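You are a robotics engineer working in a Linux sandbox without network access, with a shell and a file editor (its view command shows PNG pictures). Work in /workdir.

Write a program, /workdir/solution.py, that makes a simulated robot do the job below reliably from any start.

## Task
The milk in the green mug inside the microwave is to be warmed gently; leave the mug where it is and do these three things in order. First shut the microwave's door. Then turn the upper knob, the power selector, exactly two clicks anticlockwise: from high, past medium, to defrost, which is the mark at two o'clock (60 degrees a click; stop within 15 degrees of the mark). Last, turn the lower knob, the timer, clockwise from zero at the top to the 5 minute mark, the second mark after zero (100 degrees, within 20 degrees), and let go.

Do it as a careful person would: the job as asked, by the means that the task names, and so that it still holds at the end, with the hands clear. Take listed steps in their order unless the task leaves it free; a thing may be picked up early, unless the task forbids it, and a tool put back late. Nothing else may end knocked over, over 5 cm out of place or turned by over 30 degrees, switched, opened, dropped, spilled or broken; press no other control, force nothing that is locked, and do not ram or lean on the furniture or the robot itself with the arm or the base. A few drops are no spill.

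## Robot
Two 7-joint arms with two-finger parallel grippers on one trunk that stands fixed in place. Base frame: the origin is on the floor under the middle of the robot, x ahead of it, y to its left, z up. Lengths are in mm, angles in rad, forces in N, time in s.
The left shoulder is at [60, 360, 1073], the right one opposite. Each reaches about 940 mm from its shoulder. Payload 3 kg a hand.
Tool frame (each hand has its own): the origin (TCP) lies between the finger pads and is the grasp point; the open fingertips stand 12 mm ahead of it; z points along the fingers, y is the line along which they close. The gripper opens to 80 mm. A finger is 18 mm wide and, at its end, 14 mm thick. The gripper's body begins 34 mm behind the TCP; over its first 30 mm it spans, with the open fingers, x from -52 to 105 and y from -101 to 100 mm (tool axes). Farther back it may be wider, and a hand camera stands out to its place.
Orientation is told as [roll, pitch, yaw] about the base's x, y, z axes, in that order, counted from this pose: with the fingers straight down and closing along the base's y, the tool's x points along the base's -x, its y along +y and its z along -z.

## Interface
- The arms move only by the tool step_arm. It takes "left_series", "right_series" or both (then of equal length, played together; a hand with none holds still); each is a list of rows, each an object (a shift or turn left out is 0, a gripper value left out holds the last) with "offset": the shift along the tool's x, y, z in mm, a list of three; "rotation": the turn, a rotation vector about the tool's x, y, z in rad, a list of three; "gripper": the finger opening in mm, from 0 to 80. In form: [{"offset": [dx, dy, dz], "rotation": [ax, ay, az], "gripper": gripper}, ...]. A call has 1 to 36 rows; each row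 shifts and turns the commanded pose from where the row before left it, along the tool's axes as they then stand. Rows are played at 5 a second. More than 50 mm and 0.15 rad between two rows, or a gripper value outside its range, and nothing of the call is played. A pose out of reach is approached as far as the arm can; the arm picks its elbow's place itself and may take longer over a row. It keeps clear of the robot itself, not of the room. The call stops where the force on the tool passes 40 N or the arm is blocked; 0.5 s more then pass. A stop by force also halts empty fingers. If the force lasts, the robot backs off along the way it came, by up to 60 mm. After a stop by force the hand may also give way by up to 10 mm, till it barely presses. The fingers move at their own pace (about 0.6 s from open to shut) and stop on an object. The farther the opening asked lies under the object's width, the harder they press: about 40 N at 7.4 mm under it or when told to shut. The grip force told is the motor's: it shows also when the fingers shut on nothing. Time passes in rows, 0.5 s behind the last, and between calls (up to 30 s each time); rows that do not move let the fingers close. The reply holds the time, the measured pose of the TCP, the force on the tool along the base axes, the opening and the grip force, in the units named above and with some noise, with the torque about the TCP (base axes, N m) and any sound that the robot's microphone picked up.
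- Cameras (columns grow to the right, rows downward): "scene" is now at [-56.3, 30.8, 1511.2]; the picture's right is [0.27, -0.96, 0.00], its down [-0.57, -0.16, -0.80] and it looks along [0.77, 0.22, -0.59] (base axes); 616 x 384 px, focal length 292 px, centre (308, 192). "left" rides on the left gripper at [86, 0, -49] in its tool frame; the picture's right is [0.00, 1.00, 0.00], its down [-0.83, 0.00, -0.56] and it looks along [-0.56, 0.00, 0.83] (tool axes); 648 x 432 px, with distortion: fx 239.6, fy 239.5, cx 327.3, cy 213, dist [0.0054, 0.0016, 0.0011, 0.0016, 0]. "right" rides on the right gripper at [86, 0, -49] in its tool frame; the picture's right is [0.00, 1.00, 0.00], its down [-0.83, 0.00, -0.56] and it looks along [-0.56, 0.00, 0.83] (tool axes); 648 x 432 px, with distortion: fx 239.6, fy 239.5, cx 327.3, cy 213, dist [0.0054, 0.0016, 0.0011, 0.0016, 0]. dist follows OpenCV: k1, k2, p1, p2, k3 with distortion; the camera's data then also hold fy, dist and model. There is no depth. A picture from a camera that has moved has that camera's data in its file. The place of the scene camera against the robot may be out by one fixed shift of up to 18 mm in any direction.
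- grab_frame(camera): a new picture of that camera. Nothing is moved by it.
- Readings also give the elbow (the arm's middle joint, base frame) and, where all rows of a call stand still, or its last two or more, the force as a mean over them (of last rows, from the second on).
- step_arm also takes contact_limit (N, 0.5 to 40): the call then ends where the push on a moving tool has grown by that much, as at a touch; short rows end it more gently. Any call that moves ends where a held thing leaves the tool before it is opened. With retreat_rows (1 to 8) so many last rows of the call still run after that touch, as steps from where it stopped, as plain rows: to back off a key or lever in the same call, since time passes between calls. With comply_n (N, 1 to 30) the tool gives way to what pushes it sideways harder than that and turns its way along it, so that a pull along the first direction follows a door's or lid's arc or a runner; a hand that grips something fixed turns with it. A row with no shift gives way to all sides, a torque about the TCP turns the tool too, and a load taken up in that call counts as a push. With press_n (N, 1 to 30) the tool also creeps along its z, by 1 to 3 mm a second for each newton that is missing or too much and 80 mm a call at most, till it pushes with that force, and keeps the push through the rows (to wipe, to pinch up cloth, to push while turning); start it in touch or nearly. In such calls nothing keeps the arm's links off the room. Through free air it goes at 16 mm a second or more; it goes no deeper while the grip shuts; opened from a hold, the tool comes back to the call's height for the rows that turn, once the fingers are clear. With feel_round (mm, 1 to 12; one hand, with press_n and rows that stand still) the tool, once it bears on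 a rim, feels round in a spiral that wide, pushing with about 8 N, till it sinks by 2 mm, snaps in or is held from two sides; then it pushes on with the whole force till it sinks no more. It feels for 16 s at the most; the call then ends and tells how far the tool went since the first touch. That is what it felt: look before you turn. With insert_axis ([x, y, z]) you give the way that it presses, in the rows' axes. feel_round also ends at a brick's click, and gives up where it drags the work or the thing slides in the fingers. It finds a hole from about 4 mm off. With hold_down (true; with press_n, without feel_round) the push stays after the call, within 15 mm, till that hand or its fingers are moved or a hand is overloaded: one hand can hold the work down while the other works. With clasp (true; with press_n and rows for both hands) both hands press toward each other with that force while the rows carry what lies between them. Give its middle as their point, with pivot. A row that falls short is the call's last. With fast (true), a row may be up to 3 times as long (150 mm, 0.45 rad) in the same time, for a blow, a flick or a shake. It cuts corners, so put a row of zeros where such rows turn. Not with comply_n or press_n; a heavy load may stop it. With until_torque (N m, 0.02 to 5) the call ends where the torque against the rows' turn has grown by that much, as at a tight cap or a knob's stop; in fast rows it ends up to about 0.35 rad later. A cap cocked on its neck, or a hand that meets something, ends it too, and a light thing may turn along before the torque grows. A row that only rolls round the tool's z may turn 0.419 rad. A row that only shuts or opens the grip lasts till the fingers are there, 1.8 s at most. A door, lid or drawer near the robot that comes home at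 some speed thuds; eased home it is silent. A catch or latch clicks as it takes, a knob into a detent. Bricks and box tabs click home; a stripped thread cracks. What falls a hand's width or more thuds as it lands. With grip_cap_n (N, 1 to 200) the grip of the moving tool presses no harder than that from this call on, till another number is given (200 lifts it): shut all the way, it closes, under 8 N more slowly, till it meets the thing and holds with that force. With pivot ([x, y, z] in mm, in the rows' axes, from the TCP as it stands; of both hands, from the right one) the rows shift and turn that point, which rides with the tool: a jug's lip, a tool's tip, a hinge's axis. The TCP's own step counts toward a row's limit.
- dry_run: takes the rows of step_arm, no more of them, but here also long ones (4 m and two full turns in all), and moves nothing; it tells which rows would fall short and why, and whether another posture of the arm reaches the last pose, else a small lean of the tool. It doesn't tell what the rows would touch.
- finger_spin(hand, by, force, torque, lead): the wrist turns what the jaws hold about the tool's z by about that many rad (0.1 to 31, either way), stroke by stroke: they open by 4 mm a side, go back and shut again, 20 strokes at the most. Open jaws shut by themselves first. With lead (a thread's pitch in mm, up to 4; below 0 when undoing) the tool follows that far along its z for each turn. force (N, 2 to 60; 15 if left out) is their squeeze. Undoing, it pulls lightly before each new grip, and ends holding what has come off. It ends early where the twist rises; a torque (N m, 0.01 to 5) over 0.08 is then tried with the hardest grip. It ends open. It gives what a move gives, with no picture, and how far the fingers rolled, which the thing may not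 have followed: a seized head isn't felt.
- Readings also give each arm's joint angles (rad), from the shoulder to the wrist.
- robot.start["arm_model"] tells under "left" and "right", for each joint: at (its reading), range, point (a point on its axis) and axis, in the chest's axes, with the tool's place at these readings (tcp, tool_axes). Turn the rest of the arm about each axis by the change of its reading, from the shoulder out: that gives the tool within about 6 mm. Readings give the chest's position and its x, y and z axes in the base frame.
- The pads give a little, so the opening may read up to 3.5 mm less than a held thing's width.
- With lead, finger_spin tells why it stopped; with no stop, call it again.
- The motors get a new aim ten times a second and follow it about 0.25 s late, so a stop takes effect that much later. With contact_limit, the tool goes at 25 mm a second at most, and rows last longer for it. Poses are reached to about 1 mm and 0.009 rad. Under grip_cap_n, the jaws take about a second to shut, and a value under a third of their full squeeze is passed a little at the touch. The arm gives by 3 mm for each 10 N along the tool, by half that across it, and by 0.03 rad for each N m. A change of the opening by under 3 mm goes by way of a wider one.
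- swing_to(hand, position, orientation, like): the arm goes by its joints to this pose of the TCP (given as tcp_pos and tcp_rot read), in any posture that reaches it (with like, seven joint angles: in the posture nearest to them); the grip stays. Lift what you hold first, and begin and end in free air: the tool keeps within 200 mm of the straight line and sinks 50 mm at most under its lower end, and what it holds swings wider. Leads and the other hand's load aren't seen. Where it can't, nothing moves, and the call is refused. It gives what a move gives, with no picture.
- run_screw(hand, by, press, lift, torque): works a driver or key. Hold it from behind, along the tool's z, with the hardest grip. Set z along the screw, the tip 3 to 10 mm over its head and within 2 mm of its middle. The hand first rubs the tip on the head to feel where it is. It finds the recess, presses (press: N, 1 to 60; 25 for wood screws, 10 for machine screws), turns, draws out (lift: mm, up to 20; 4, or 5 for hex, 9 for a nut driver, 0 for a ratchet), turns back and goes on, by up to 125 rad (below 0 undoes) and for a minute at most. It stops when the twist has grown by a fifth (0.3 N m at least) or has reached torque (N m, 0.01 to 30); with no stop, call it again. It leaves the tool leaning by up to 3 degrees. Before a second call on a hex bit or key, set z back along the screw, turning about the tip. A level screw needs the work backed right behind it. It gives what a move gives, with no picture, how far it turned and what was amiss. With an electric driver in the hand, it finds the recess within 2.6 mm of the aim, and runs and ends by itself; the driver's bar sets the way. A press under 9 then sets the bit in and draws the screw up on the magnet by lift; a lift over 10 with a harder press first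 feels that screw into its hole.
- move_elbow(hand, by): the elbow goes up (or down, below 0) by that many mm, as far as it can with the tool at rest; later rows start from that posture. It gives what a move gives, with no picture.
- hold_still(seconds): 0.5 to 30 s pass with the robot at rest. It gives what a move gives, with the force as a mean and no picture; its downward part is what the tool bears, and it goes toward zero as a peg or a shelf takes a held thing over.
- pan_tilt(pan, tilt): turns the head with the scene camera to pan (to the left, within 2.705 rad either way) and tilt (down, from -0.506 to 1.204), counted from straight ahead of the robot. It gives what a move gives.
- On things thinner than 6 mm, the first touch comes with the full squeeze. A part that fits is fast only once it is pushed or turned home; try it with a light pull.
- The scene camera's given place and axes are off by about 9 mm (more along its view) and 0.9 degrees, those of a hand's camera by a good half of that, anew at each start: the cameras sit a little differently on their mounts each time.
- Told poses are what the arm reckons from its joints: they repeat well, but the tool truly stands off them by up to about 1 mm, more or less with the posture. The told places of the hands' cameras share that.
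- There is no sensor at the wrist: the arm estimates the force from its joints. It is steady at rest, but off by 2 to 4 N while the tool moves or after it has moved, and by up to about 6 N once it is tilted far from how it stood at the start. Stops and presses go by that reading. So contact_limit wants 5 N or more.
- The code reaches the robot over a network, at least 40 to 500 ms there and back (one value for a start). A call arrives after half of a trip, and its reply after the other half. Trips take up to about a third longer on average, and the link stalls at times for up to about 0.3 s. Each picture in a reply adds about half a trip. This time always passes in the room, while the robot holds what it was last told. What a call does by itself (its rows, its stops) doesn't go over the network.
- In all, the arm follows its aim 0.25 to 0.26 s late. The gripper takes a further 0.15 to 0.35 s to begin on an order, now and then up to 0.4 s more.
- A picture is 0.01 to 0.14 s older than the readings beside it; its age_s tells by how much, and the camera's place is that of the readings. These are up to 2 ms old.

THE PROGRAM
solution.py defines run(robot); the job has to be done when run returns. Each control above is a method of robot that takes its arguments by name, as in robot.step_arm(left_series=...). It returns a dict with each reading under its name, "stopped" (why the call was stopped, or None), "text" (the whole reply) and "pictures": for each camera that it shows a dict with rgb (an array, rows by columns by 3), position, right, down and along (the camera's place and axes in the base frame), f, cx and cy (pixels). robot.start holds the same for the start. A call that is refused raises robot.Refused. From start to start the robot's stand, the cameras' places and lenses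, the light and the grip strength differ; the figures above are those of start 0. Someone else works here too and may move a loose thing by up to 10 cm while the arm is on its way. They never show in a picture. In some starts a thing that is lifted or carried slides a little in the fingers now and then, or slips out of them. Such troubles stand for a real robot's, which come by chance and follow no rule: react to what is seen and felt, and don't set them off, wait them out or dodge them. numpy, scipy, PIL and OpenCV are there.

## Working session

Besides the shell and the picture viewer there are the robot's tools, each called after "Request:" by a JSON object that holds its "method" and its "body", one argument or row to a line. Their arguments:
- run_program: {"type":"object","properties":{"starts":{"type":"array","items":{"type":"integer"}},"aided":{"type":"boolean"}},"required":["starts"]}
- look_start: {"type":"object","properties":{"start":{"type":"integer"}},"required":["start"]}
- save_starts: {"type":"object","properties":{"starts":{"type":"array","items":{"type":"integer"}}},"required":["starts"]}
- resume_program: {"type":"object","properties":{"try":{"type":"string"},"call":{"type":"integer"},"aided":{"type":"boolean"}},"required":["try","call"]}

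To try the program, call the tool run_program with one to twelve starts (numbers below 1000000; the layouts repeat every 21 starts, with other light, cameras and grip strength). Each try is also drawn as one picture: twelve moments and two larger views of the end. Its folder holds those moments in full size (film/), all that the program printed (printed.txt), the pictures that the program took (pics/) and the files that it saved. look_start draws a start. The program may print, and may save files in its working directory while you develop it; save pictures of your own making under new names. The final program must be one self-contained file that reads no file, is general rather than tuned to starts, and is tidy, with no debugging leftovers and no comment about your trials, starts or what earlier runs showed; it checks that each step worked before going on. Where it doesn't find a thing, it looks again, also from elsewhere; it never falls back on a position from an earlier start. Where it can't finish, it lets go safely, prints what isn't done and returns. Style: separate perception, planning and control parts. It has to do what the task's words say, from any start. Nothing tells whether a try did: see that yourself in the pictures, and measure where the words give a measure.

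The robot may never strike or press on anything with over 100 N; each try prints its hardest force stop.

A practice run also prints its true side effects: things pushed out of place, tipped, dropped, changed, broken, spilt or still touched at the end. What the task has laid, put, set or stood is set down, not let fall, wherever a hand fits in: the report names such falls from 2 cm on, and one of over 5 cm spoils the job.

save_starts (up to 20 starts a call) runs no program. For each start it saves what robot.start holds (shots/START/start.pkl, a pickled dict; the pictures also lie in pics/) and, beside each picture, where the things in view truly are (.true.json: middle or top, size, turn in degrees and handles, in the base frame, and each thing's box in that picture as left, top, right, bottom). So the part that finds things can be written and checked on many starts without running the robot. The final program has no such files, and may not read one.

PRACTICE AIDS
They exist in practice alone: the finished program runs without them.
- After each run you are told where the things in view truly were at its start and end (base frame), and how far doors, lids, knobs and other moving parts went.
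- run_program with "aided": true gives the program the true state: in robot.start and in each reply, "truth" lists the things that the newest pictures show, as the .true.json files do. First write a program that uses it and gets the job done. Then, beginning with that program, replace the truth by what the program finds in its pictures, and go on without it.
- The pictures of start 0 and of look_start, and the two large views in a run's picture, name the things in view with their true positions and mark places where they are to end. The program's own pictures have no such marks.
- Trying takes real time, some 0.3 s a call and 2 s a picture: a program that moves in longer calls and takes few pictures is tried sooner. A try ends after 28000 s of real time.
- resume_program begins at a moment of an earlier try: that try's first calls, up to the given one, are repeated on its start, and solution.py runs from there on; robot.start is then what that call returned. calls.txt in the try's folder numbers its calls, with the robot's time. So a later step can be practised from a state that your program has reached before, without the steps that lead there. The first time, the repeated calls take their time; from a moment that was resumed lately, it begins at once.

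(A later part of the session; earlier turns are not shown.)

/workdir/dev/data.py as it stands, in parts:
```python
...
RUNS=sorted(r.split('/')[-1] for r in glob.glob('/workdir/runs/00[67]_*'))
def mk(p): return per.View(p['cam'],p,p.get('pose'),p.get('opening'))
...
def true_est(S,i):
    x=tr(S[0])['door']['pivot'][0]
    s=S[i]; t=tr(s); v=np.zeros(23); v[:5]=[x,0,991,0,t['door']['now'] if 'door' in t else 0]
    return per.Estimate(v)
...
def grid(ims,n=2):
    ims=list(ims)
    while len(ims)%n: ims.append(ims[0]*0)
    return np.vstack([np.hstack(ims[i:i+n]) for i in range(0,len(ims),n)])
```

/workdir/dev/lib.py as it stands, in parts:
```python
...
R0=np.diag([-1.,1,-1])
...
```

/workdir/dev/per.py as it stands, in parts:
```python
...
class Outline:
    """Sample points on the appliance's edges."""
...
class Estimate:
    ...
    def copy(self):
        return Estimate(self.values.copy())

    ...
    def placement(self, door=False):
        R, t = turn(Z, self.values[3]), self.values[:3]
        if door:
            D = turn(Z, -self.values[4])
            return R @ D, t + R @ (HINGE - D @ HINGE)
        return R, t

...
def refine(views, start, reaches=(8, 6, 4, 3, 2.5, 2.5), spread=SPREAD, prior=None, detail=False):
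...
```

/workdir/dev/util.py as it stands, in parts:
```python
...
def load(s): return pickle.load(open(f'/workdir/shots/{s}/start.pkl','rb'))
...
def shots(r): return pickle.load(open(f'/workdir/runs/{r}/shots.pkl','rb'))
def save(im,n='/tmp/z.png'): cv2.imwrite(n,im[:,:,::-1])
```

View /tmp/z.png

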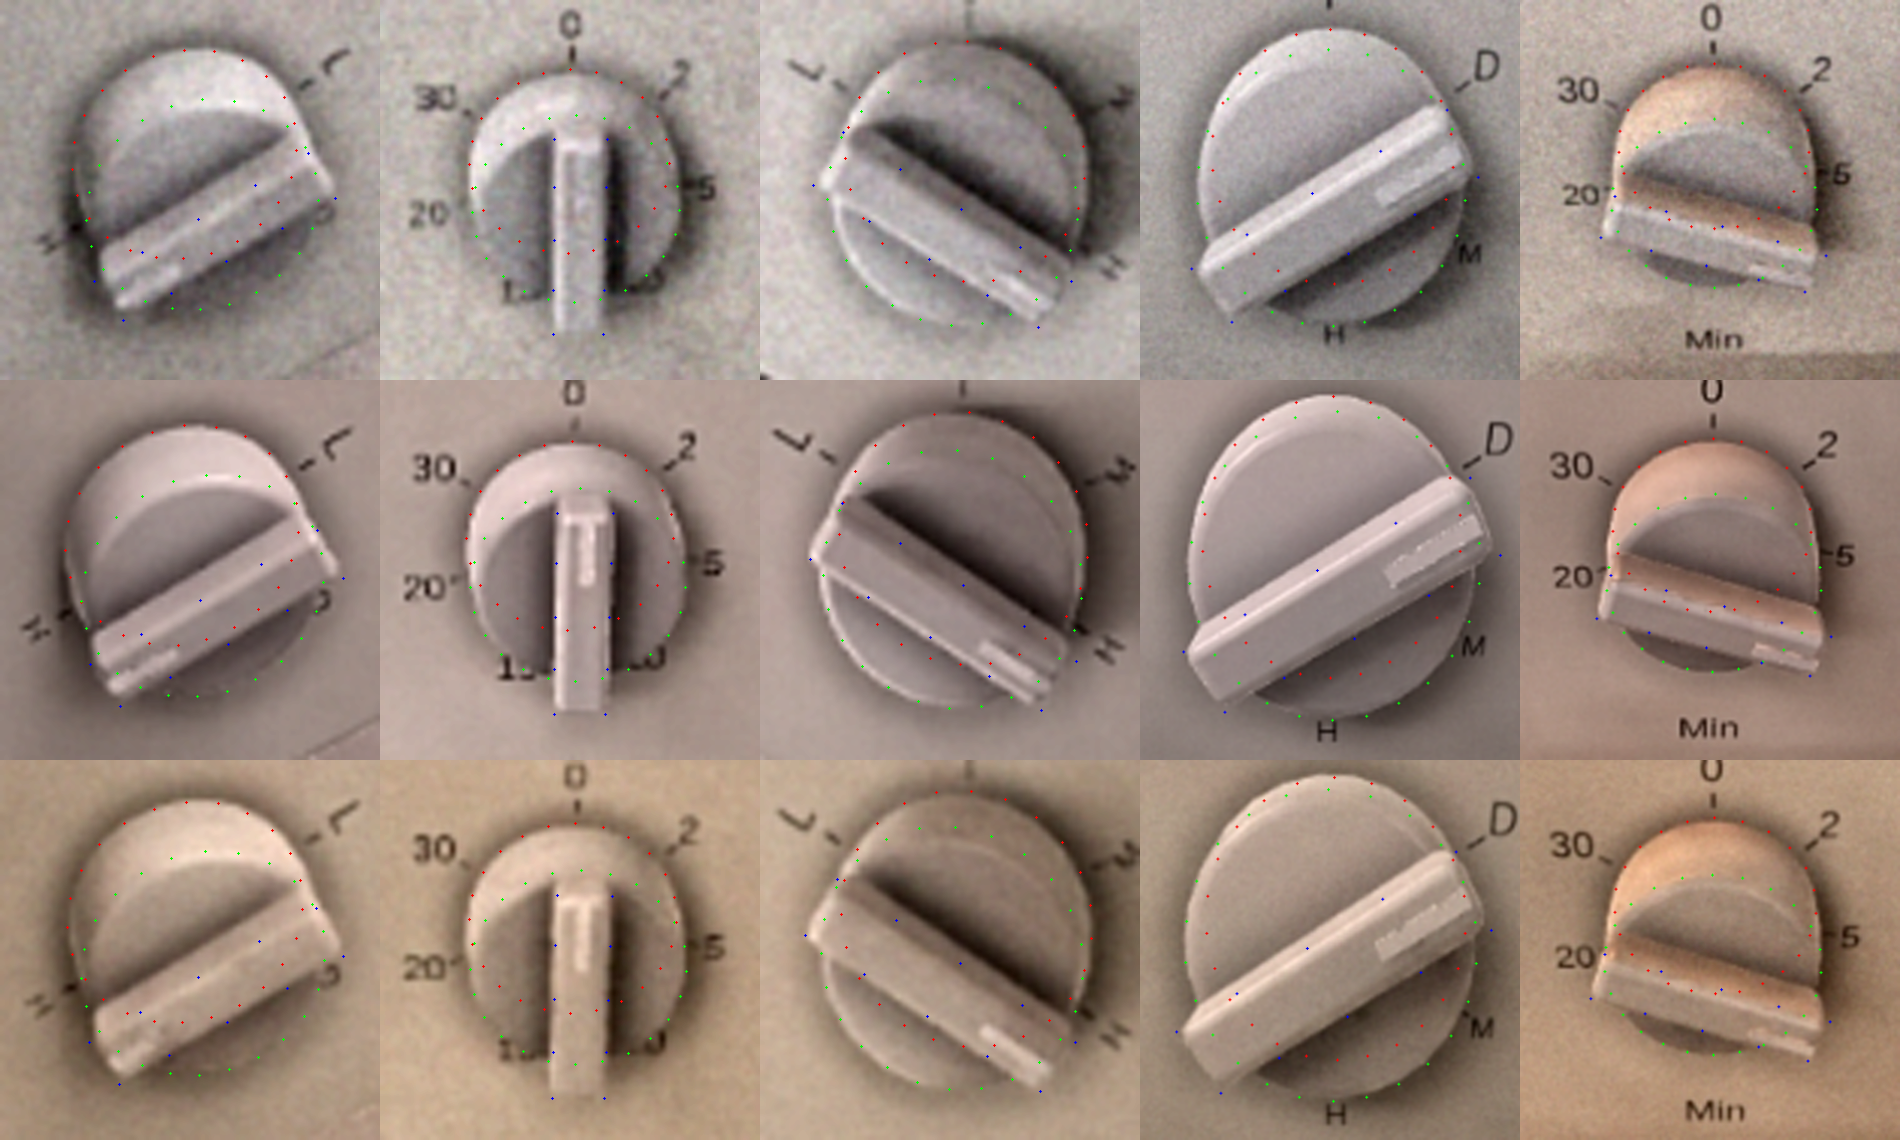

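```bash
cd /workdir; ls; ls dev runs; echo; cat dev/lib.py; echo ------; cat dev/e3.py
```

```text
dev
pics
runs
shots
solution.py
start0
dev:
cal.pkl
cal.py
data.py
e1.py
e2.py
e3.py
kin.py
lib.py
mont.py
per.py
util.py

runs:
003_start4
004_start0
005_start0
006_start10
006_start3
007_start11
007_start13
007_start16
007_start2
007_start23
007_start28
007_start7
007_start9

import pickle, warnings
warnings.simplefilter('ignore')
import numpy as np
from scipy.spatial.transform import Rotation as Rot
np.set_printoptions(precision=2,suppress=True,linewidth=200)
R0=np.diag([-1.,1,-1])
def frame(z,x):
    z=np.array(z,float);z/=np.linalg.norm(z);x=np.array(x,float);x-=z*(x@z);x/=np.linalg.norm(x)
    return np.c_[x,np.cross(z,x),z]
def rv(v): return Rot.from_rotvec(np.array(v,float)).as_matrix()
def rpy(A): return Rot.from_matrix(A@R0.T).as_euler('xyz').tolist()
class Bot:
    def __init__(s,robot):
        s.r=robot; s.last=robot.start; s.shots=[]
    def pose(s,h):
        return np.array(s.last[h+'_tcp_pos'],float), Rot.from_euler('xyz',s.last[h+'_tcp_rot']).as_matrix()@R0
    def rows(s,h,way,grip=None,step=40,turn=0.13):
        p,A=s.pose(h); rows=[]
        for q,B in way:
            w=Rot.from_matrix(A.T@B).as_rotvec()
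            n=max(1,int(np.ceil(max(np.linalg.norm(q-p)/step,np.linalg.norm(w)/turn))))
            d=(q-p)/n
            for i in range(n):
                r={'offset':(A.T@d).tolist(),'rotation':(w/n).tolist()}
                if grip is not None: r['gripper']=grip
                rows.append(r); p=p+d; A=A@rv(w/n)
        return rows
    def play(s,h,rows,**k):
        for i in range(0,len(rows),36):
            s.last=s.r.step_arm(**{h+'_series':rows[i:i+36]},**k); s.show(h)
            if 'out of reach' in s.last['text']: s.dump(); raise SystemError('reach')
            if s.last['stopped']: break
        return s.last
    def go(s,h,way,grip=None,step=40,turn=0.13,**k):
        return s.play(h,s.rows(h,way,grip,step,turn),**k)
    def show(s,h):
        L=s.last
        extra=[l for l in L['text'].split('\n') if not l.startswith(('left_','right_','chest','head','time',h+' joints allow'))]+[t['now'] for t in L.get('truth',[]) if t['name'] in ('microwave door','microwave power dial','microwave timer dial')]
        print(L['time'],h,L[h+'_tcp_pos'],'F',L[h+'_contact_force'],'M',L[h+'_moment'],'o',L[h+'_opening'],L[h+'_grip_force'],'q',L[h+'_joint angles'],L['stopped'],extra,file=open('log.txt','a'))
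    def snap(s,cam,tag=''):
        r=s.r.grab_frame(camera=cam)
        p=dict(r['pictures'][cam]); p['cam']=cam; p['tag']=tag; p['truth']=r.get('truth')
        if cam!='scene': p['pose']=s.pose(cam); p['opening']=s.last[cam+'_opening']
        s.shots.append(p); return r
    def dump(s):
        pickle.dump(s.shots,open('shots.pkl','wb'))
------
def run(robot):
    b=Bot(robot)
    th={t['name']:t for t in robot.start['truth']}
    P=np.array(th['microwave power dial']['pivot'])*[1,0,1]+[0,-173.5,0];T=P+[0,0,-97]
    Hg=np.array(th['microwave door']['pivot'])
    H=frame([1,0,0],[0,0,1]); rad=np.radians
    for h,q in (('left',[450,380,1320.]),('right',[480,-290,1320.])):
        p,A=b.pose(h); b.go(h,[(np.array([p[0],p[1],1320.]),A),(np.array(q),R0)])
    b.last=robot.pan_tilt(pan=0.03,tilt=0.55)
    r=b.snap('scene','A'); b.snap('left','A'); b.snap('right','A')
    b.last=robot.swing_to(hand='right',position=(P+[-250,0,200]).tolist(),orientation=rpy(H),like=[0.9,-0.4,-0.6,2.6,-2.4,0.6,-0.5]); b.show('right')
    b.snap('right','B1')
    b.go('right',[(P+[-210,20,80],H)]); b.snap('right','B2')
    b.go('right',[(P+[-220,-110,130],H)]); b.snap('right','B3')
    def push(ang,gap,z=1088,r=250):
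        Rz=rv([0,0,-np.radians(ang)]); t=np.radians(35)
        return Hg*[1,1,0]+Rz@np.array([-14-gap,-r,z]), Rz@frame([np.sin(t),0,-np.cos(t)],[0,0,-1])
    b.go('left',[push(70,90,1230)],grip=0); b.snap('left','C1')
    b.go('left',[push(70,90,1170)],grip=0); b.snap('left','C2')
    b.go('left',[push(70,50)])
    b.go('left',[push(70,0)]+[push(x,0) for x in np.linspace(70,10,16)[1:]],contact_limit=15)
    b.go('left',[push(10,50),push(10,80,1230)]); b.snap('left','ajar')
    b.go('left',[push(45,100,1300,100)])
    b.go('right',[(P+[-210,0,60],H)]); b.snap('right','ajar')
    b.go('right',[(P+[-220,-110,130],H)])
    b.go('left',[push(10,50,1230),push(10,50),push(10,0)])
    b.go('left',[push(2,0)],step=2,contact_limit=8)
    b.go('left',[push(0,60),push(0,80,1230)]); b.snap('left','shut')
    b.go('left',[(np.array([450,380,1320.]),R0)]); b.snap('scene','shut')
    b.go('right',[(P+[-210,0,60],H)]); b.snap('right','D0')
    C=P+[0,15,-35]
    for tag,A in (('D1',H@rv([0,0,rad(-55)])),('D2',H@rv([0,rad(15),0])),('D3',H@rv([0,0,rad(55)])),('D4',rv([0,0,rad(-20)])@H)):
        b.go('right',[(C-145*A[:,2],A)]); b.snap('right',tag)
    def look():
        b.go('right',[(P+[-70,0,-65],H)],grip=80); b.snap('right','KP')
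        b.go('right',[(T+[-75,0,-15],H)]); b.snap('right','KT')
    def turn(K,a0,a1):
        b.go('right',[(K+[-70,0,0],H@rv([0,0,rad(a0)]))],grip=58)
        b.go('right',[(K+[-20,0,0],H@rv([0,0,rad(a0)]))],contact_limit=8,step=5)
        b.play('right',[{'gripper':0},{},{}],grip_cap_n=25)
        b.play('right',[{'rotation':[0,0,rad(a1-a0)/10]}]*10+[{},{},{}])
        b.play('right',[{'gripper':58}])
        b.go('right',[(K+[-70,0,0],H@rv([0,0,rad(a1)]))])
    look()
    turn(P,30,-30); b.go('right',[(P+[-70,0,-65],H)],grip=80); b.snap('right','KP')
    turn(P,30,-30); b.go('right',[(P+[-70,0,-65],H)],grip=80); b.snap('right','KP')
    for k in range(3):
        turn(T,-19,19); b.go('right',[(T+[-75,0,-15],H)],grip=80); b.snap('right','KT')
    b.go('right',[(P+[-130,0,-60],H)]); b.snap('right','end')
    b.dump()
```

```bash
cd /workdir; cat dev/per.py; echo ------; cat dev/data.py; echo -----; cat dev/util.py; echo ----; cat dev/cal.py
```

```text
import itertools
from dataclasses import dataclass, field, replace

import cv2
import numpy as np
from scipy.spatial.transform import Rotation

X, Y, Z = np.eye(3)


def turn(axis, degrees):
    return Rotation.from_rotvec(np.radians(degrees) * np.asarray(axis, float)).as_matrix()

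G = dict(HALF_WIDTH=228., TOP=127., BOTTOM=-127., DEPTH=345., THICK=28., SEAM=-117.5,
         WR=-60., WL=186., WT=82., WB=-82., CR=-106., CL=200., CB=-95., CT=104., KR0=20.5, KR1=19.5, KH=22., GAP=1.5, BB=-121., BEV=1.0, WX=0.3, CX=29., DTH=27., PT=127., CW=228., DL=228., KY=-173.5, KPZ=53., KTZ=-44., KX=0.)
KNOBS = {"power": np.array([0, -173.5, 53]), "timer": np.array([0, -173.5, -44])}


class Outline:
    """Sample points on the appliance's edges."""

    def __init__(self, g):
        self.rows = []
        w, top, bottom, t, deep = g['HALF_WIDTH'], g['TOP'], g['BOTTOM'], g['THICK'], g['DEPTH']
        door_end, panel_end = g['SEAM'] + g['GAP'], g['SEAM'] - g['GAP']
        b=g['BEV']; dt=g['DTH']; pt=g['PT']; cw=g['CW']; dl=g['DL']
        self.frame("cavity", g['CX'], g['CR'], g['CL'], g['CB'], g['CT'], inside=1, trim=16)
        self.frame("window", g["WX"], g['WR'], g['WL'], g['WB'], g['WT'], inside=-1, door=True)
        self.frame("windowin", dt, g['WR'], g['WL'], g['WB'], g['WT'], inside=-1, door=True)
        for z in (bottom, pt):
            self.line("door", (b, door_end, z), (b, dl, z), door=True)
            self.line("doorin", (dt, door_end, z), (dt, dl, z), door=True)
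            self.line("panel", (b, -w, z), (b, panel_end, z))
        self.line("door", (b, dl, bottom), (b, dl, pt), door=True)
        self.line("seam", (b, door_end, bottom), (b, door_end, pt), door=True, bright=Y)
        self.line("doorin", (dt, door_end, bottom), (dt, door_end, pt), door=True)
        self.line("seamp", (b, panel_end, bottom), (b, panel_end, pt), bright=-Y)
        self.line("panel", (b, -w, bottom), (b, -w, pt))
        self.line("case", (t, -cw, top), (t, cw, top))
        self.line("case", (t, panel_end, g['BB']), (t, cw, g['BB']), bright=Z)
        self.line("case", (deep, -cw, top), (deep, cw, top))
        for side in (-cw, cw):
            self.line("case", (t, side, top), (deep, side, top))
        for name, centre in (('power',np.array([g['KX'],g['KY'],g['KPZ']])),('timer',np.array([g['KX'],g['KY'],g['KTZ']]))):
            for angle in np.arange(0, 360, 12):
                out = turn(X, angle) @ Z
                along = np.cross(X, out)
                self.rows.append((name, centre + g['KR0'] * out, along, -out, out, False))
                self.rows.append((name, centre + g['KR1'] * out - g['KH'] * X, along, -out, -out, False))
        self.part, self.point, self.along, self.bright, self.facing, self.on_door = map(np.array, zip(*self.rows))
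        self.boxes = [((max(t,g['CX']) + 1, -cw + 1, g['BB'] + 1), (deep - 1, cw - 1, top - 1), False),
                      ((b+1, -w + 1, bottom + 1), (t + 2, panel_end - 1, pt - 1), False),
                      ((b+1, door_end + 1, bottom + 1), (dt - 1, dl - 1, pt - 1), True),
                      ((-47, -98, -85), (-29, -80, 85), True)]

    def line(self, part, a, b, bright=(0, 0, 0), door=False, trim=6):
        a, b = np.array(a, float), np.array(b, float)
        length = np.linalg.norm(b - a)
        along = (b - a) / length
        for s in np.linspace(trim, length - trim, round(length / 10)):
            self.rows.append((part, a + s * along, along, np.array(bright, float), np.zeros(3), door))

    def frame(self, part, x, right, left, low, high, inside=0, **options):
        self.line(part, (x, right, low), (x, left, low), inside * Z, **options)
        self.line(part, (x, right, high), (x, left, high), -inside * Z, **options)
        self.line(part, (x, right, low), (x, right, high), inside * Y, **options)
        self.line(part, (x, left, low), (x, left, high), -inside * Y, **options)


OUTLINE = Outline(G)
HINGE = np.array([0, 228., 0])
CAMERAS = ("scene", "left", "right")


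@dataclass
class Estimate:
    values: np.ndarray  # x y z yaw door + mounts

    def copy(self):
        return Estimate(self.values.copy())

    def mount(self, camera):
        i = 5 + 6 * CAMERAS.index(camera)
        return self.values[i:i + 6]

    def placement(self, door=False):
        R, t = turn(Z, self.values[3]), self.values[:3]
        if door:
            D = turn(Z, -self.values[4])
            return R @ D, t + R @ (HINGE - D @ HINGE)
        return R, t

    def place(self, vectors, on_door, shift=1):
        (R, t), (Rd, td) = self.placement(), self.placement(True)
        return np.where(on_door[:, None], vectors @ Rd.T + shift * td, vectors @ R.T + shift * t)


class View:
    def __init__(self, camera, picture, tool=None, opening=None):
        self.camera = camera
        self.rgb = np.asarray(picture["rgb"])
        self.grey = self.rgb.astype(np.float32).mean(axis=2)
        self.origin = np.array(picture["position"], float)
        self.axes = np.array([picture[k] for k in ("right", "down", "along")], float)
        self.focal = np.array([picture["f"], picture.get("fy", picture["f"])])
        self.centre = np.array([picture["cx"], picture["cy"]])
        self.dist = np.array(picture.get("dist", np.zeros(5)), float)
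        self.usable = np.zeros(self.grey.shape, np.uint8)
        self.usable[4:-4, 4:-4] = 1
        if tool is not None:
            self.mask_fingers(tool, opening)
        self.smooth = cv2.GaussianBlur(self.grey, (0, 0), 0.8)

    def mask_fingers(self, tool, opening):
        p, A = tool
        for side in (-1, 1):
            corners = [(x, side * (opening / 2 + y), z) for x in (-16, 16)
                       for y, z in ((-8, 16), (20, 16), (-8, -12), (5, -40), (48, -40))]
            pixels, _ = self.project(p + np.array(corners) @ A.T, np.zeros(6))
            cv2.fillConvexPoly(self.usable, cv2.convexHull(pixels.astype(np.int32)), 0)
        self.usable[-45:] = 0

    def project(self, points, mount):
        axes = Rotation.from_rotvec(np.radians(mount[3:])).as_matrix() @ self.axes
        local = (points - self.origin - mount[:3] @ self.axes) @ axes.T
        depth = local[..., 2]
        x, y = local[..., 0] / np.maximum(depth, 1), local[..., 1] / np.maximum(depth, 1)
        k1, k2, p1, p2, k3 = self.dist
        r2 = np.minimum(x * x + y * y, 9)
        scale = 1 + r2 * (k1 + r2 * (k2 + r2 * k3))
        u = x * scale + 2 * p1 * x * y + p2 * (r2 + 2 * x * x)
        v = y * scale + 2 * p2 * x * y + p1 * (r2 + 2 * y * y)
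        return np.stack([u, v], -1) * self.focal + self.centre, depth

    def lookup(self, image, pixels):
        pixels = pixels.astype(np.float32)
        flat = pixels.reshape(len(pixels), -1, 2)
        return cv2.remap(image, flat[..., 0], flat[..., 1], cv2.INTER_LINEAR).reshape(pixels.shape[:-1])


@dataclass
class Edges:
    index: np.ndarray
    point: np.ndarray
    pixel: np.ndarray
    normal: np.ndarray
    signed: np.ndarray


def visible_edges(view, est, clip=True):
    o = OUTLINE
    mount = est.mount(view.camera)
    points = est.place(o.point, o.on_door)
    keep = np.einsum("ij,ij->i", est.place(o.facing, o.on_door, 0), view.origin - points) >= 0
    for low, high, on_door in o.boxes:
        R, t = est.placement(on_door)
        eye, rays = (view.origin - t) @ R, (points - view.origin) @ R + 1e-9
        a, b = (low - eye) / rays, (high - eye) / rays
        enter, leave = np.minimum(a, b).max(axis=1), np.maximum(a, b).min(axis=1)
        keep &= ~((enter < leave) & (enter < 1) & (leave > 0))
    pixels, depth = view.project(points, mount)
    along = view.project(points + est.place(o.along, o.on_door, 0), mount)[0] - pixels
    bright = view.project(points + est.place(o.bright, o.on_door, 0), mount)[0] - pixels
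    normal = along[:, ::-1] * [1, -1] / np.maximum(np.linalg.norm(along, axis=1, keepdims=True), 1e-9)
    side = np.einsum("ij,ij->i", normal, bright)
    normal[side < 0] *= -1
    keep &= depth > 30
    if clip:
        keep &= view.lookup(view.usable, np.clip(pixels, -9, 9999)) > 0
    index = np.flatnonzero(keep)
    return Edges(index, points[index], pixels[index], normal[index], o.bright[index].any(axis=1))


FAINT = 0.012


def match_edges(view, edges, reach):
    """offset along the normal to the likeliest edge, and its clarity"""
    steps = np.arange(-reach - 1, reach + 1.01, 0.5)
    along = edges.normal[:, ::-1] * [1, -1]
    grid = (edges.pixel[:, None, None] + steps[None, :, None, None] * edges.normal[:, None, None]
            + np.arange(-3, 4)[None, None, :, None] * along[:, None, None])
    profile = view.lookup(view.smooth, grid).mean(axis=2)
    slope = (profile[:, 2:] - profile[:, :-2]) / (profile.mean(axis=1, keepdims=True) + 20)
    slope = np.where(edges.signed[:, None], slope, np.abs(slope))
    before, middle, after = slope[:, :-2], slope[:, 1:-1], slope[:, 2:]
    steps = steps[2:-2]
    clarity = np.where((middle >= before) & (middle > after) & (middle > 0), middle ** 2 / (middle ** 2 + FAINT ** 2), 0)
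    best = np.argmax(clarity * np.abs(middle) ** 0.25 * np.exp(-(steps / reach) ** 2), axis=1)
    pick = np.arange(len(best)), best
    bend = np.minimum(before[pick] - 2 * middle[pick] + after[pick], -1e-9)
    return steps[best] + np.clip(0.25 * (before[pick] - after[pick]) / bend, -0.5, 0.5), clarity[pick]


SPREAD = np.r_[100, 100, 100, 20, 30, [14] * 3, [0.8] * 3, [4] * 3, [0.4] * 3, [4] * 3, [0.4] * 3]


def refine(views, start, reaches=(8, 6, 4, 3, 2.5, 2.5), spread=SPREAD, prior=None, detail=False):
    est = start.copy()
    prior = np.r_[start.values[:5], np.zeros(18)] if prior is None else prior
    for reach in reaches:
        slopes, offsets, weights, det = [], [], [], []
        for view in views:
            edges = visible_edges(view, est)
            if len(edges.index) == 0:
                continue
            offset, clarity = match_edges(view, edges, reach)
            J = np.zeros((len(offset), len(spread)))
            first = 5 + 6 * CAMERAS.index(view.camera)
            for i in [*range(5), *range(first, first + 6)]:
                nudged = est.copy()
                nudged.values[i] += 0.01
                points = nudged.place(OUTLINE.point[edges.index], OUTLINE.on_door[edges.index])
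                J[:, i] = np.einsum("ij,ij->i", view.project(points, nudged.mount(view.camera))[0] - edges.pixel, edges.normal) / 0.01
            slopes.append(J); offsets.append(offset); weights.append(clarity); det.append((view, edges))
        J, offset, clarity = np.vstack(slopes), np.concatenate(offsets), np.concatenate(weights)
        step = np.zeros(len(spread))
        for _ in range(4):
            weight = 0.2 * clarity / (1 + ((offset - J @ step) / (0.35 * reach)) ** 2)
            step = np.linalg.solve(J.T @ (J * weight[:, None]) + np.diag(spread ** -2.0),
                                   J.T @ (weight * offset) + (prior - est.values) / spread ** 2)
        est.values += step
    if detail:
        return est, J, offset - J @ step, weight, det
    return est


def support(view, est, parts=None):
    edges = visible_edges(view, est)
    if len(edges.index) == 0:
        return 0.0
    offset, clarity = match_edges(view, edges, 4)
    fits = clarity * np.exp(-(offset / 1.5) ** 2)
    chosen = np.ones(len(fits), bool) if parts is None else np.isin(OUTLINE.part[edges.index], parts)
    return float(fits[chosen].sum() / max(chosen.sum(), 20))
------
import glob, per
from util import *
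RUNS=sorted(r.split('/')[-1] for r in glob.glob('/workdir/runs/00[67]_*'))
def mk(p): return per.View(p['cam'],p,p.get('pose'),p.get('opening'))
def tr(p):
    return {t['name'].split()[1]:t for t in p['truth'] if t['name'].startswith('microwave')}
def true_est(S,i):
    x=tr(S[0])['door']['pivot'][0]
    s=S[i]; t=tr(s); v=np.zeros(23); v[:5]=[x,0,991,0,t['door']['now'] if 'door' in t else 0]
    return per.Estimate(v)
def draw(view,est,k=2):
    im=cv2.resize(view.rgb,None,fx=k,fy=k,interpolation=cv2.INTER_CUBIC)
    m=cv2.resize(view.usable,None,fx=k,fy=k)==0; im[m]=im[m]*0.7
    e=per.visible_edges(view,est); off,cl=per.match_edges(view,e,4)
    for p,o,c in zip(e.pixel,off,cl):
        good=c*np.exp(-(o/1.5)**2)>0.5
        cv2.circle(im,tuple(np.round((p+0.5)*k-0.5).astype(int)),2 if k>1 else 1,(0,255,0) if good else (255,0,0),-1)
    out=np.zeros((432*k,648*k,3),np.uint8); out[:im.shape[0],:im.shape[1]]=im
    return out
def grid(ims,n=2):
    ims=list(ims)
    while len(ims)%n: ims.append(ims[0]*0)
    return np.vstack([np.hstack(ims[i:i+n]) for i in range(0,len(ims),n)])
-----
import pickle, json, numpy as np, cv2
np.set_printoptions(precision=2,suppress=True,linewidth=200)
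def load(s): return pickle.load(open(f'/workdir/shots/{s}/start.pkl','rb'))
def truth(s):
    th={}
    for c in ['scene','left','right']:
        for t in json.load(open(f'/workdir/shots/{s}/pics/000_{c}.true.json'))['things']: th[t['name']]=t
    return th
def ray(p,u,v):
    K=np.array([[p['f'],0,p['cx']],[0,p.get('fy',p['f']),p['cy']],[0,0,1.]])
    x,y=cv2.undistortPoints(np.array([[[u,v]]],float),K,np.array(p.get('dist',np.zeros(5)),float)).ravel()
    return np.array(p['right'])*x+np.array(p['down'])*y+np.array(p['along'])
def onplane(p,u,v,ax,val):
    r=ray(p,u,v);o=np.array(p['position']);return o+r*(val-o[ax])/r[ax]
def proj(p,X):
    X=np.asarray(X,float); d=X-np.array(p['position'])
    z=d@np.array(p['along']); x=d@np.array(p['right'])/z; y=d@np.array(p['down'])/z
    k1,k2,p1,p2,k3=p.get('dist',np.zeros(5)); r=x*x+y*y; s=1+r*(k1+r*(k2+r*k3))
    u=x*s+2*p1*x*y+p2*(r+2*x*x); v=y*s+p1*(r+2*y*y)+2*p2*x*y
    return np.stack([p['cx']+p['f']*u,p['cy']+p.get('fy',p['f'])*v],-1)
def rect(p,O,U,V,ur,vr,k=3,grid=20):
    us=np.arange(ur[0]*k,ur[1]*k)/k; vs=np.arange(vr[0]*k,vr[1]*k)/k
    X=np.array(O,float)+us[None,:,None]*np.array(U,float)+vs[:,None,None]*np.array(V,float)
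    uv=proj(p,X).astype(np.float32)
    im=cv2.remap(p['rgb'],uv[...,0],uv[...,1],cv2.INTER_CUBIC)
    if grid:
        for u in range(-400,400,grid):
            for v in range(-400,400,grid):
                cv2.circle(im,(int((u-ur[0])*k),int((v-vr[0])*k)),1,(255,0,0),-1)
            if u%(2*grid)==0:
                cv2.putText(im,str(u),(int((u-ur[0])*k)-8,12),0,0.4,(255,255,0)); cv2.putText(im,str(u),(0,int((u-vr[0])*k)+4),0,0.4,(255,255,0))
    return im
def shots(r): return pickle.load(open(f'/workdir/runs/{r}/shots.pkl','rb'))
def save(im,n='/tmp/z.png'): cv2.imwrite(n,im[:,:,::-1])
----
from data import *
import sys
keys=list(per.G); G=dict(per.G); G0=dict(G)
D=[]
for r in RUNS:
    S=shots(r); items=[(mk(s),true_est(S,i).values[:5],s['tag']) for i,s in enumerate(S) if s['tag'] in ('A','B1','B2','B3','C1','C2','D0','D1','D2','D3','D4','end') and not (s['tag']=='A' and s['cam']!='scene')]
    for it in items:
        if it[2][0] in 'De': it[1][4]=0
        else: it[1][4]=70
    D.append([items,np.zeros(18)])
nk=len(keys)
for it,reach in enumerate([12,8,6,4,4,3,3,3,2.5,2.5,2.5]):
    per.OUTLINE=O=per.Outline(G)
    dO=[]
    for k in keys:
        g=dict(G); g[k]+=1e-4; o=per.Outline(g); dO.append((o.point-O.point)/1e-4 if len(o.point)==len(O.point) else O.point*0)
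    N=nk+18*len(D); Hs=np.zeros((N,N)); bs=np.zeros(N); stat={}
    for ri,(items,m) in enumerate(D):
        for v,pose,tag in items:
            e=per.Estimate(np.r_[pose,m]); ed=per.visible_edges(v,e); off,cl=per.match_edges(v,ed,reach)
            J=np.zeros((len(off),N)); od=O.on_door[ed.index]
            for j in range(nk):
                J[:,j]=np.einsum('ij,ij->i',v.project(e.place(O.point[ed.index]+0.01*dO[j][ed.index],od),e.mount(v.camera))[0]-ed.pixel,ed.normal)/0.01
            c=per.CAMERAS.index(v.camera)
            for j in range(6):
                mm=e.mount(v.camera).copy(); mm[j]+=0.01
                J[:,nk+18*ri+6*c+j]=np.einsum('ij,ij->i',v.project(ed.point,mm)[0]-ed.pixel,ed.normal)/0.01
            w=0.2*cl/(1+(off/(0.35*reach))**2)
            Hs+=J.T@(J*w[:,None]); bs+=J.T@(w*off)
            for p,o,c in zip(O.part[ed.index],off,cl): stat.setdefault((tag[0],p),[]).append(c*np.exp(-(o/1.5)**2))
    sp=np.r_[np.full(nk,5. if it>2 else 0.02),np.tile(per.SPREAD[5:],len(D))]
    for k in ('KY','KPZ','KTZ','KX'): sp[keys.index(k)]=0.05
    cur=np.r_[[G[k]-G0[k] for k in keys],np.concatenate([d[1] for d in D])]
    st=np.linalg.solve(Hs+np.diag(sp**-2),bs-cur/sp**2)
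    for j,k in enumerate(keys): G[k]+=st[j]
    for ri,d in enumerate(D): d[1]=d[1]+st[nk+18*ri:nk+18*ri+18]
print({k:round(float(v),1) for k,v in G.items()})
M=np.array([d[1] for d in D]); print(M[:,12:]); print('mean',M.mean(0)); print('std',M.std(0))
print({f'{a}{b}':round(float(np.mean(v)),2) for (a,b),v in sorted(stat.items())})
pickle.dump(({k:float(v) for k,v in G.items()},dict(zip(RUNS,M))),open('cal.pkl','wb'))
```

```bash
cd /workdir/dev; cat > /tmp/v.py <<'E'
import sys; sys.path.insert(0,'/workdir/dev')
from data import *
S=shots('007_start7')
def pad(im):
    o=np.zeros((432,648,3),np.uint8); o[:im.shape[0],:im.shape[1]]=im; return o
save(grid([pad(S[i]['rgb']) for i in (0,3,4,6,8,11,12,13,14,15,17,18)],3))
E
python /tmp/v.py
```

```text
(no output)
```

View /tmp/z.png

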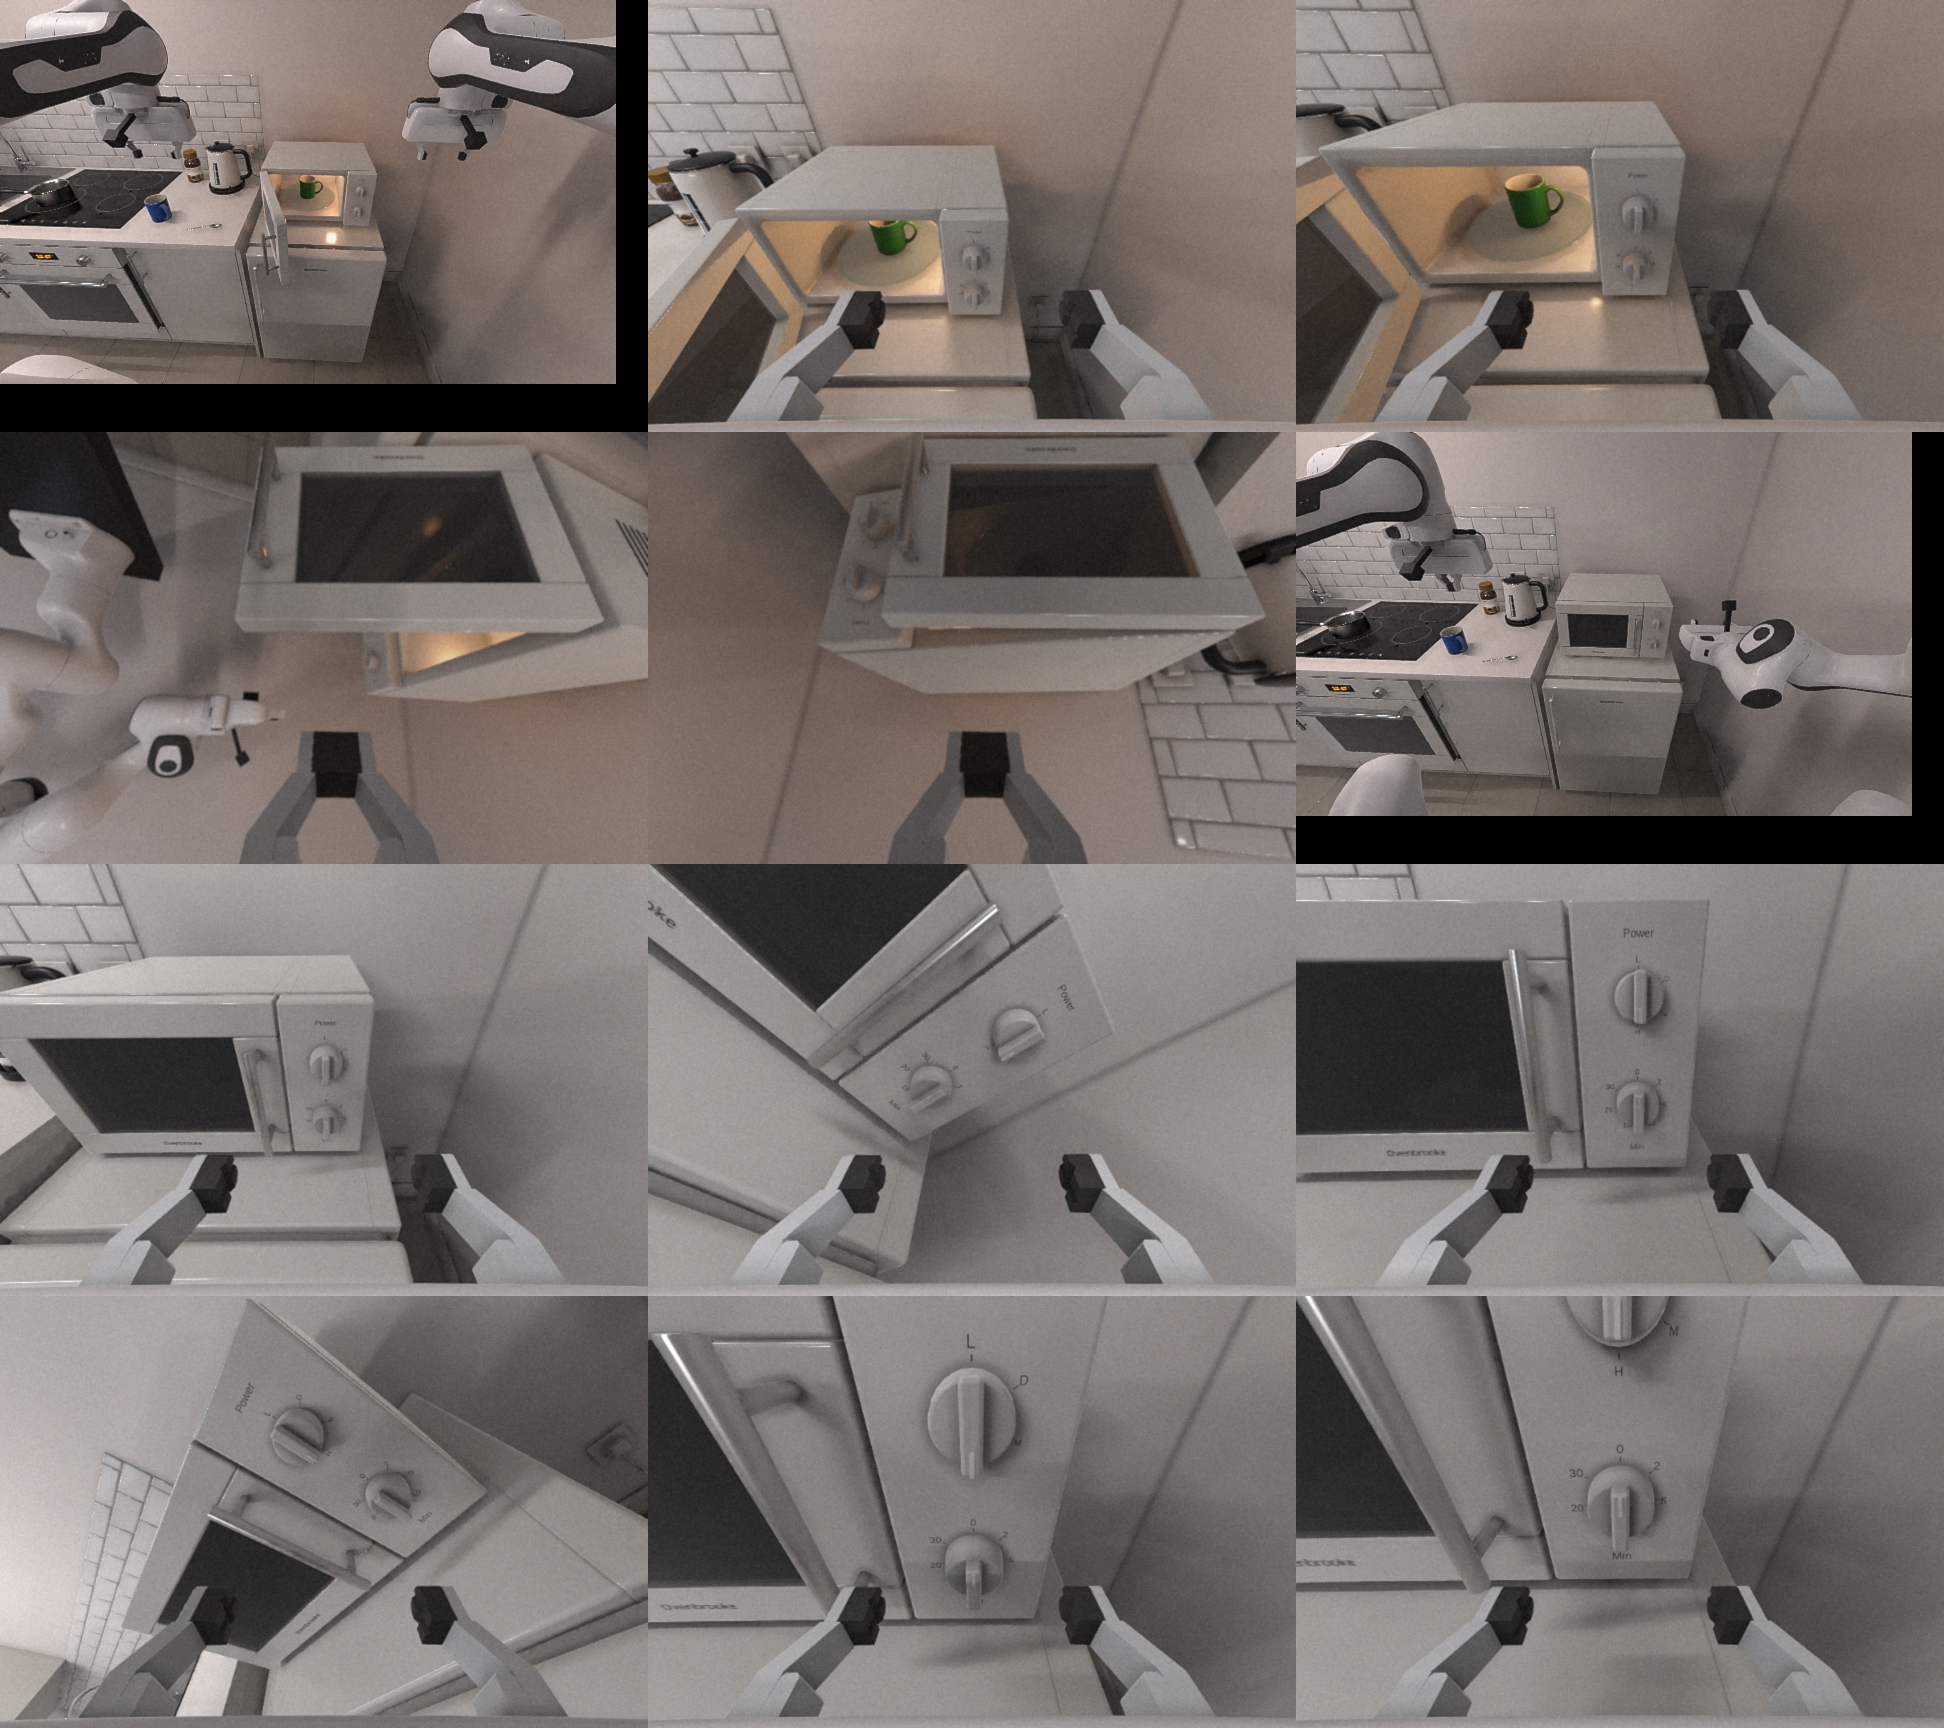

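```bash
cd /workdir/dev; cat > t1.py <<'E'
from data import *
import time
G,M=pickle.load(open('cal.pkl','rb')); per.OUTLINE=per.Outline(G)
rng=np.random.default_rng(0)
sets={'B12':[0,3,4],'B12C':[0,3,4,6],'D0123':[12,13,14,15],'D123':[13,14,15],'D2':[14],'all':[0,3,4,6,12,13,14,15]}
for name,ids in sets.items():
    E=[]
    for r in RUNS:
        S=shots(r)
        if name=='all': continue
        t=true_est(S,ids[0]); t.values[4]=70 if name[0]=='B' else 0
        e=t.copy(); e.values[:4]+=rng.normal(size=4)*[3,3,3,.5]
        sp=per.SPREAD.copy()
        if name[0]=='D': sp[4]=0.01
        e=per.refine([mk(S[i]) for i in ids],e,spread=sp)
        R,p=e.placement(); R0,p0=t.placement()
        E.append(np.r_[R@per.KNOBS['power']+p-(R0@per.KNOBS['power']+p0),R@per.KNOBS['timer']+p-(R0@per.KNOBS['timer']+p0),e.values[3:5]-t.values[3:5]])
    if E:
        E=np.array(E); print(name,'mean',E.mean(0),'std',E.std(0),'max',abs(E).max(0))
E
python t1.py
```

```text
B12 mean [ 1.29  0.1  -1.05  1.29  0.1  -1.05  0.04  0.4 ] std [2.78 2.74 3.65 2.78 2.74 3.65 0.26 0.86] max [7.96 4.61 8.12 7.96 4.61 8.12 0.51 2.94]
B12C mean [ 1.25 -0.23 -0.36  1.25 -0.23 -0.36 -0.03 -0.05] std [2.15 2.61 2.61 2.15 2.61 2.61 0.19 0.1 ] max [5.74 3.91 4.48 5.74 3.91 4.48 0.42 0.17]
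D0123 mean [ 0.32  0.22 -0.13  0.32  0.22 -0.13  0.15  0.  ] std [1.3  0.66 0.28 1.3  0.66 0.28 0.11 0.  ] max [2.17 1.29 0.53 2.17 1.29 0.53 0.31 0.  ]
D123 mean [ 1.89 -0.6  -0.93  1.89 -0.6  -0.93  0.22  0.  ] std [2.85 1.51 1.8  2.85 1.51 1.8  0.21 0.  ] max [8.83 4.43 5.68 8.83 4.43 5.68 0.63 0.  ]
D2 mean [ 2.63 -0.24  1.19  2.63 -0.24  1.19  0.34  0.  ] std [3.78 3.15 3.45 3.78 3.15 3.45 0.59 0.  ] max [10.73  4.24  6.41 10.73  4.24  6.41  1.72  0.  ]
```

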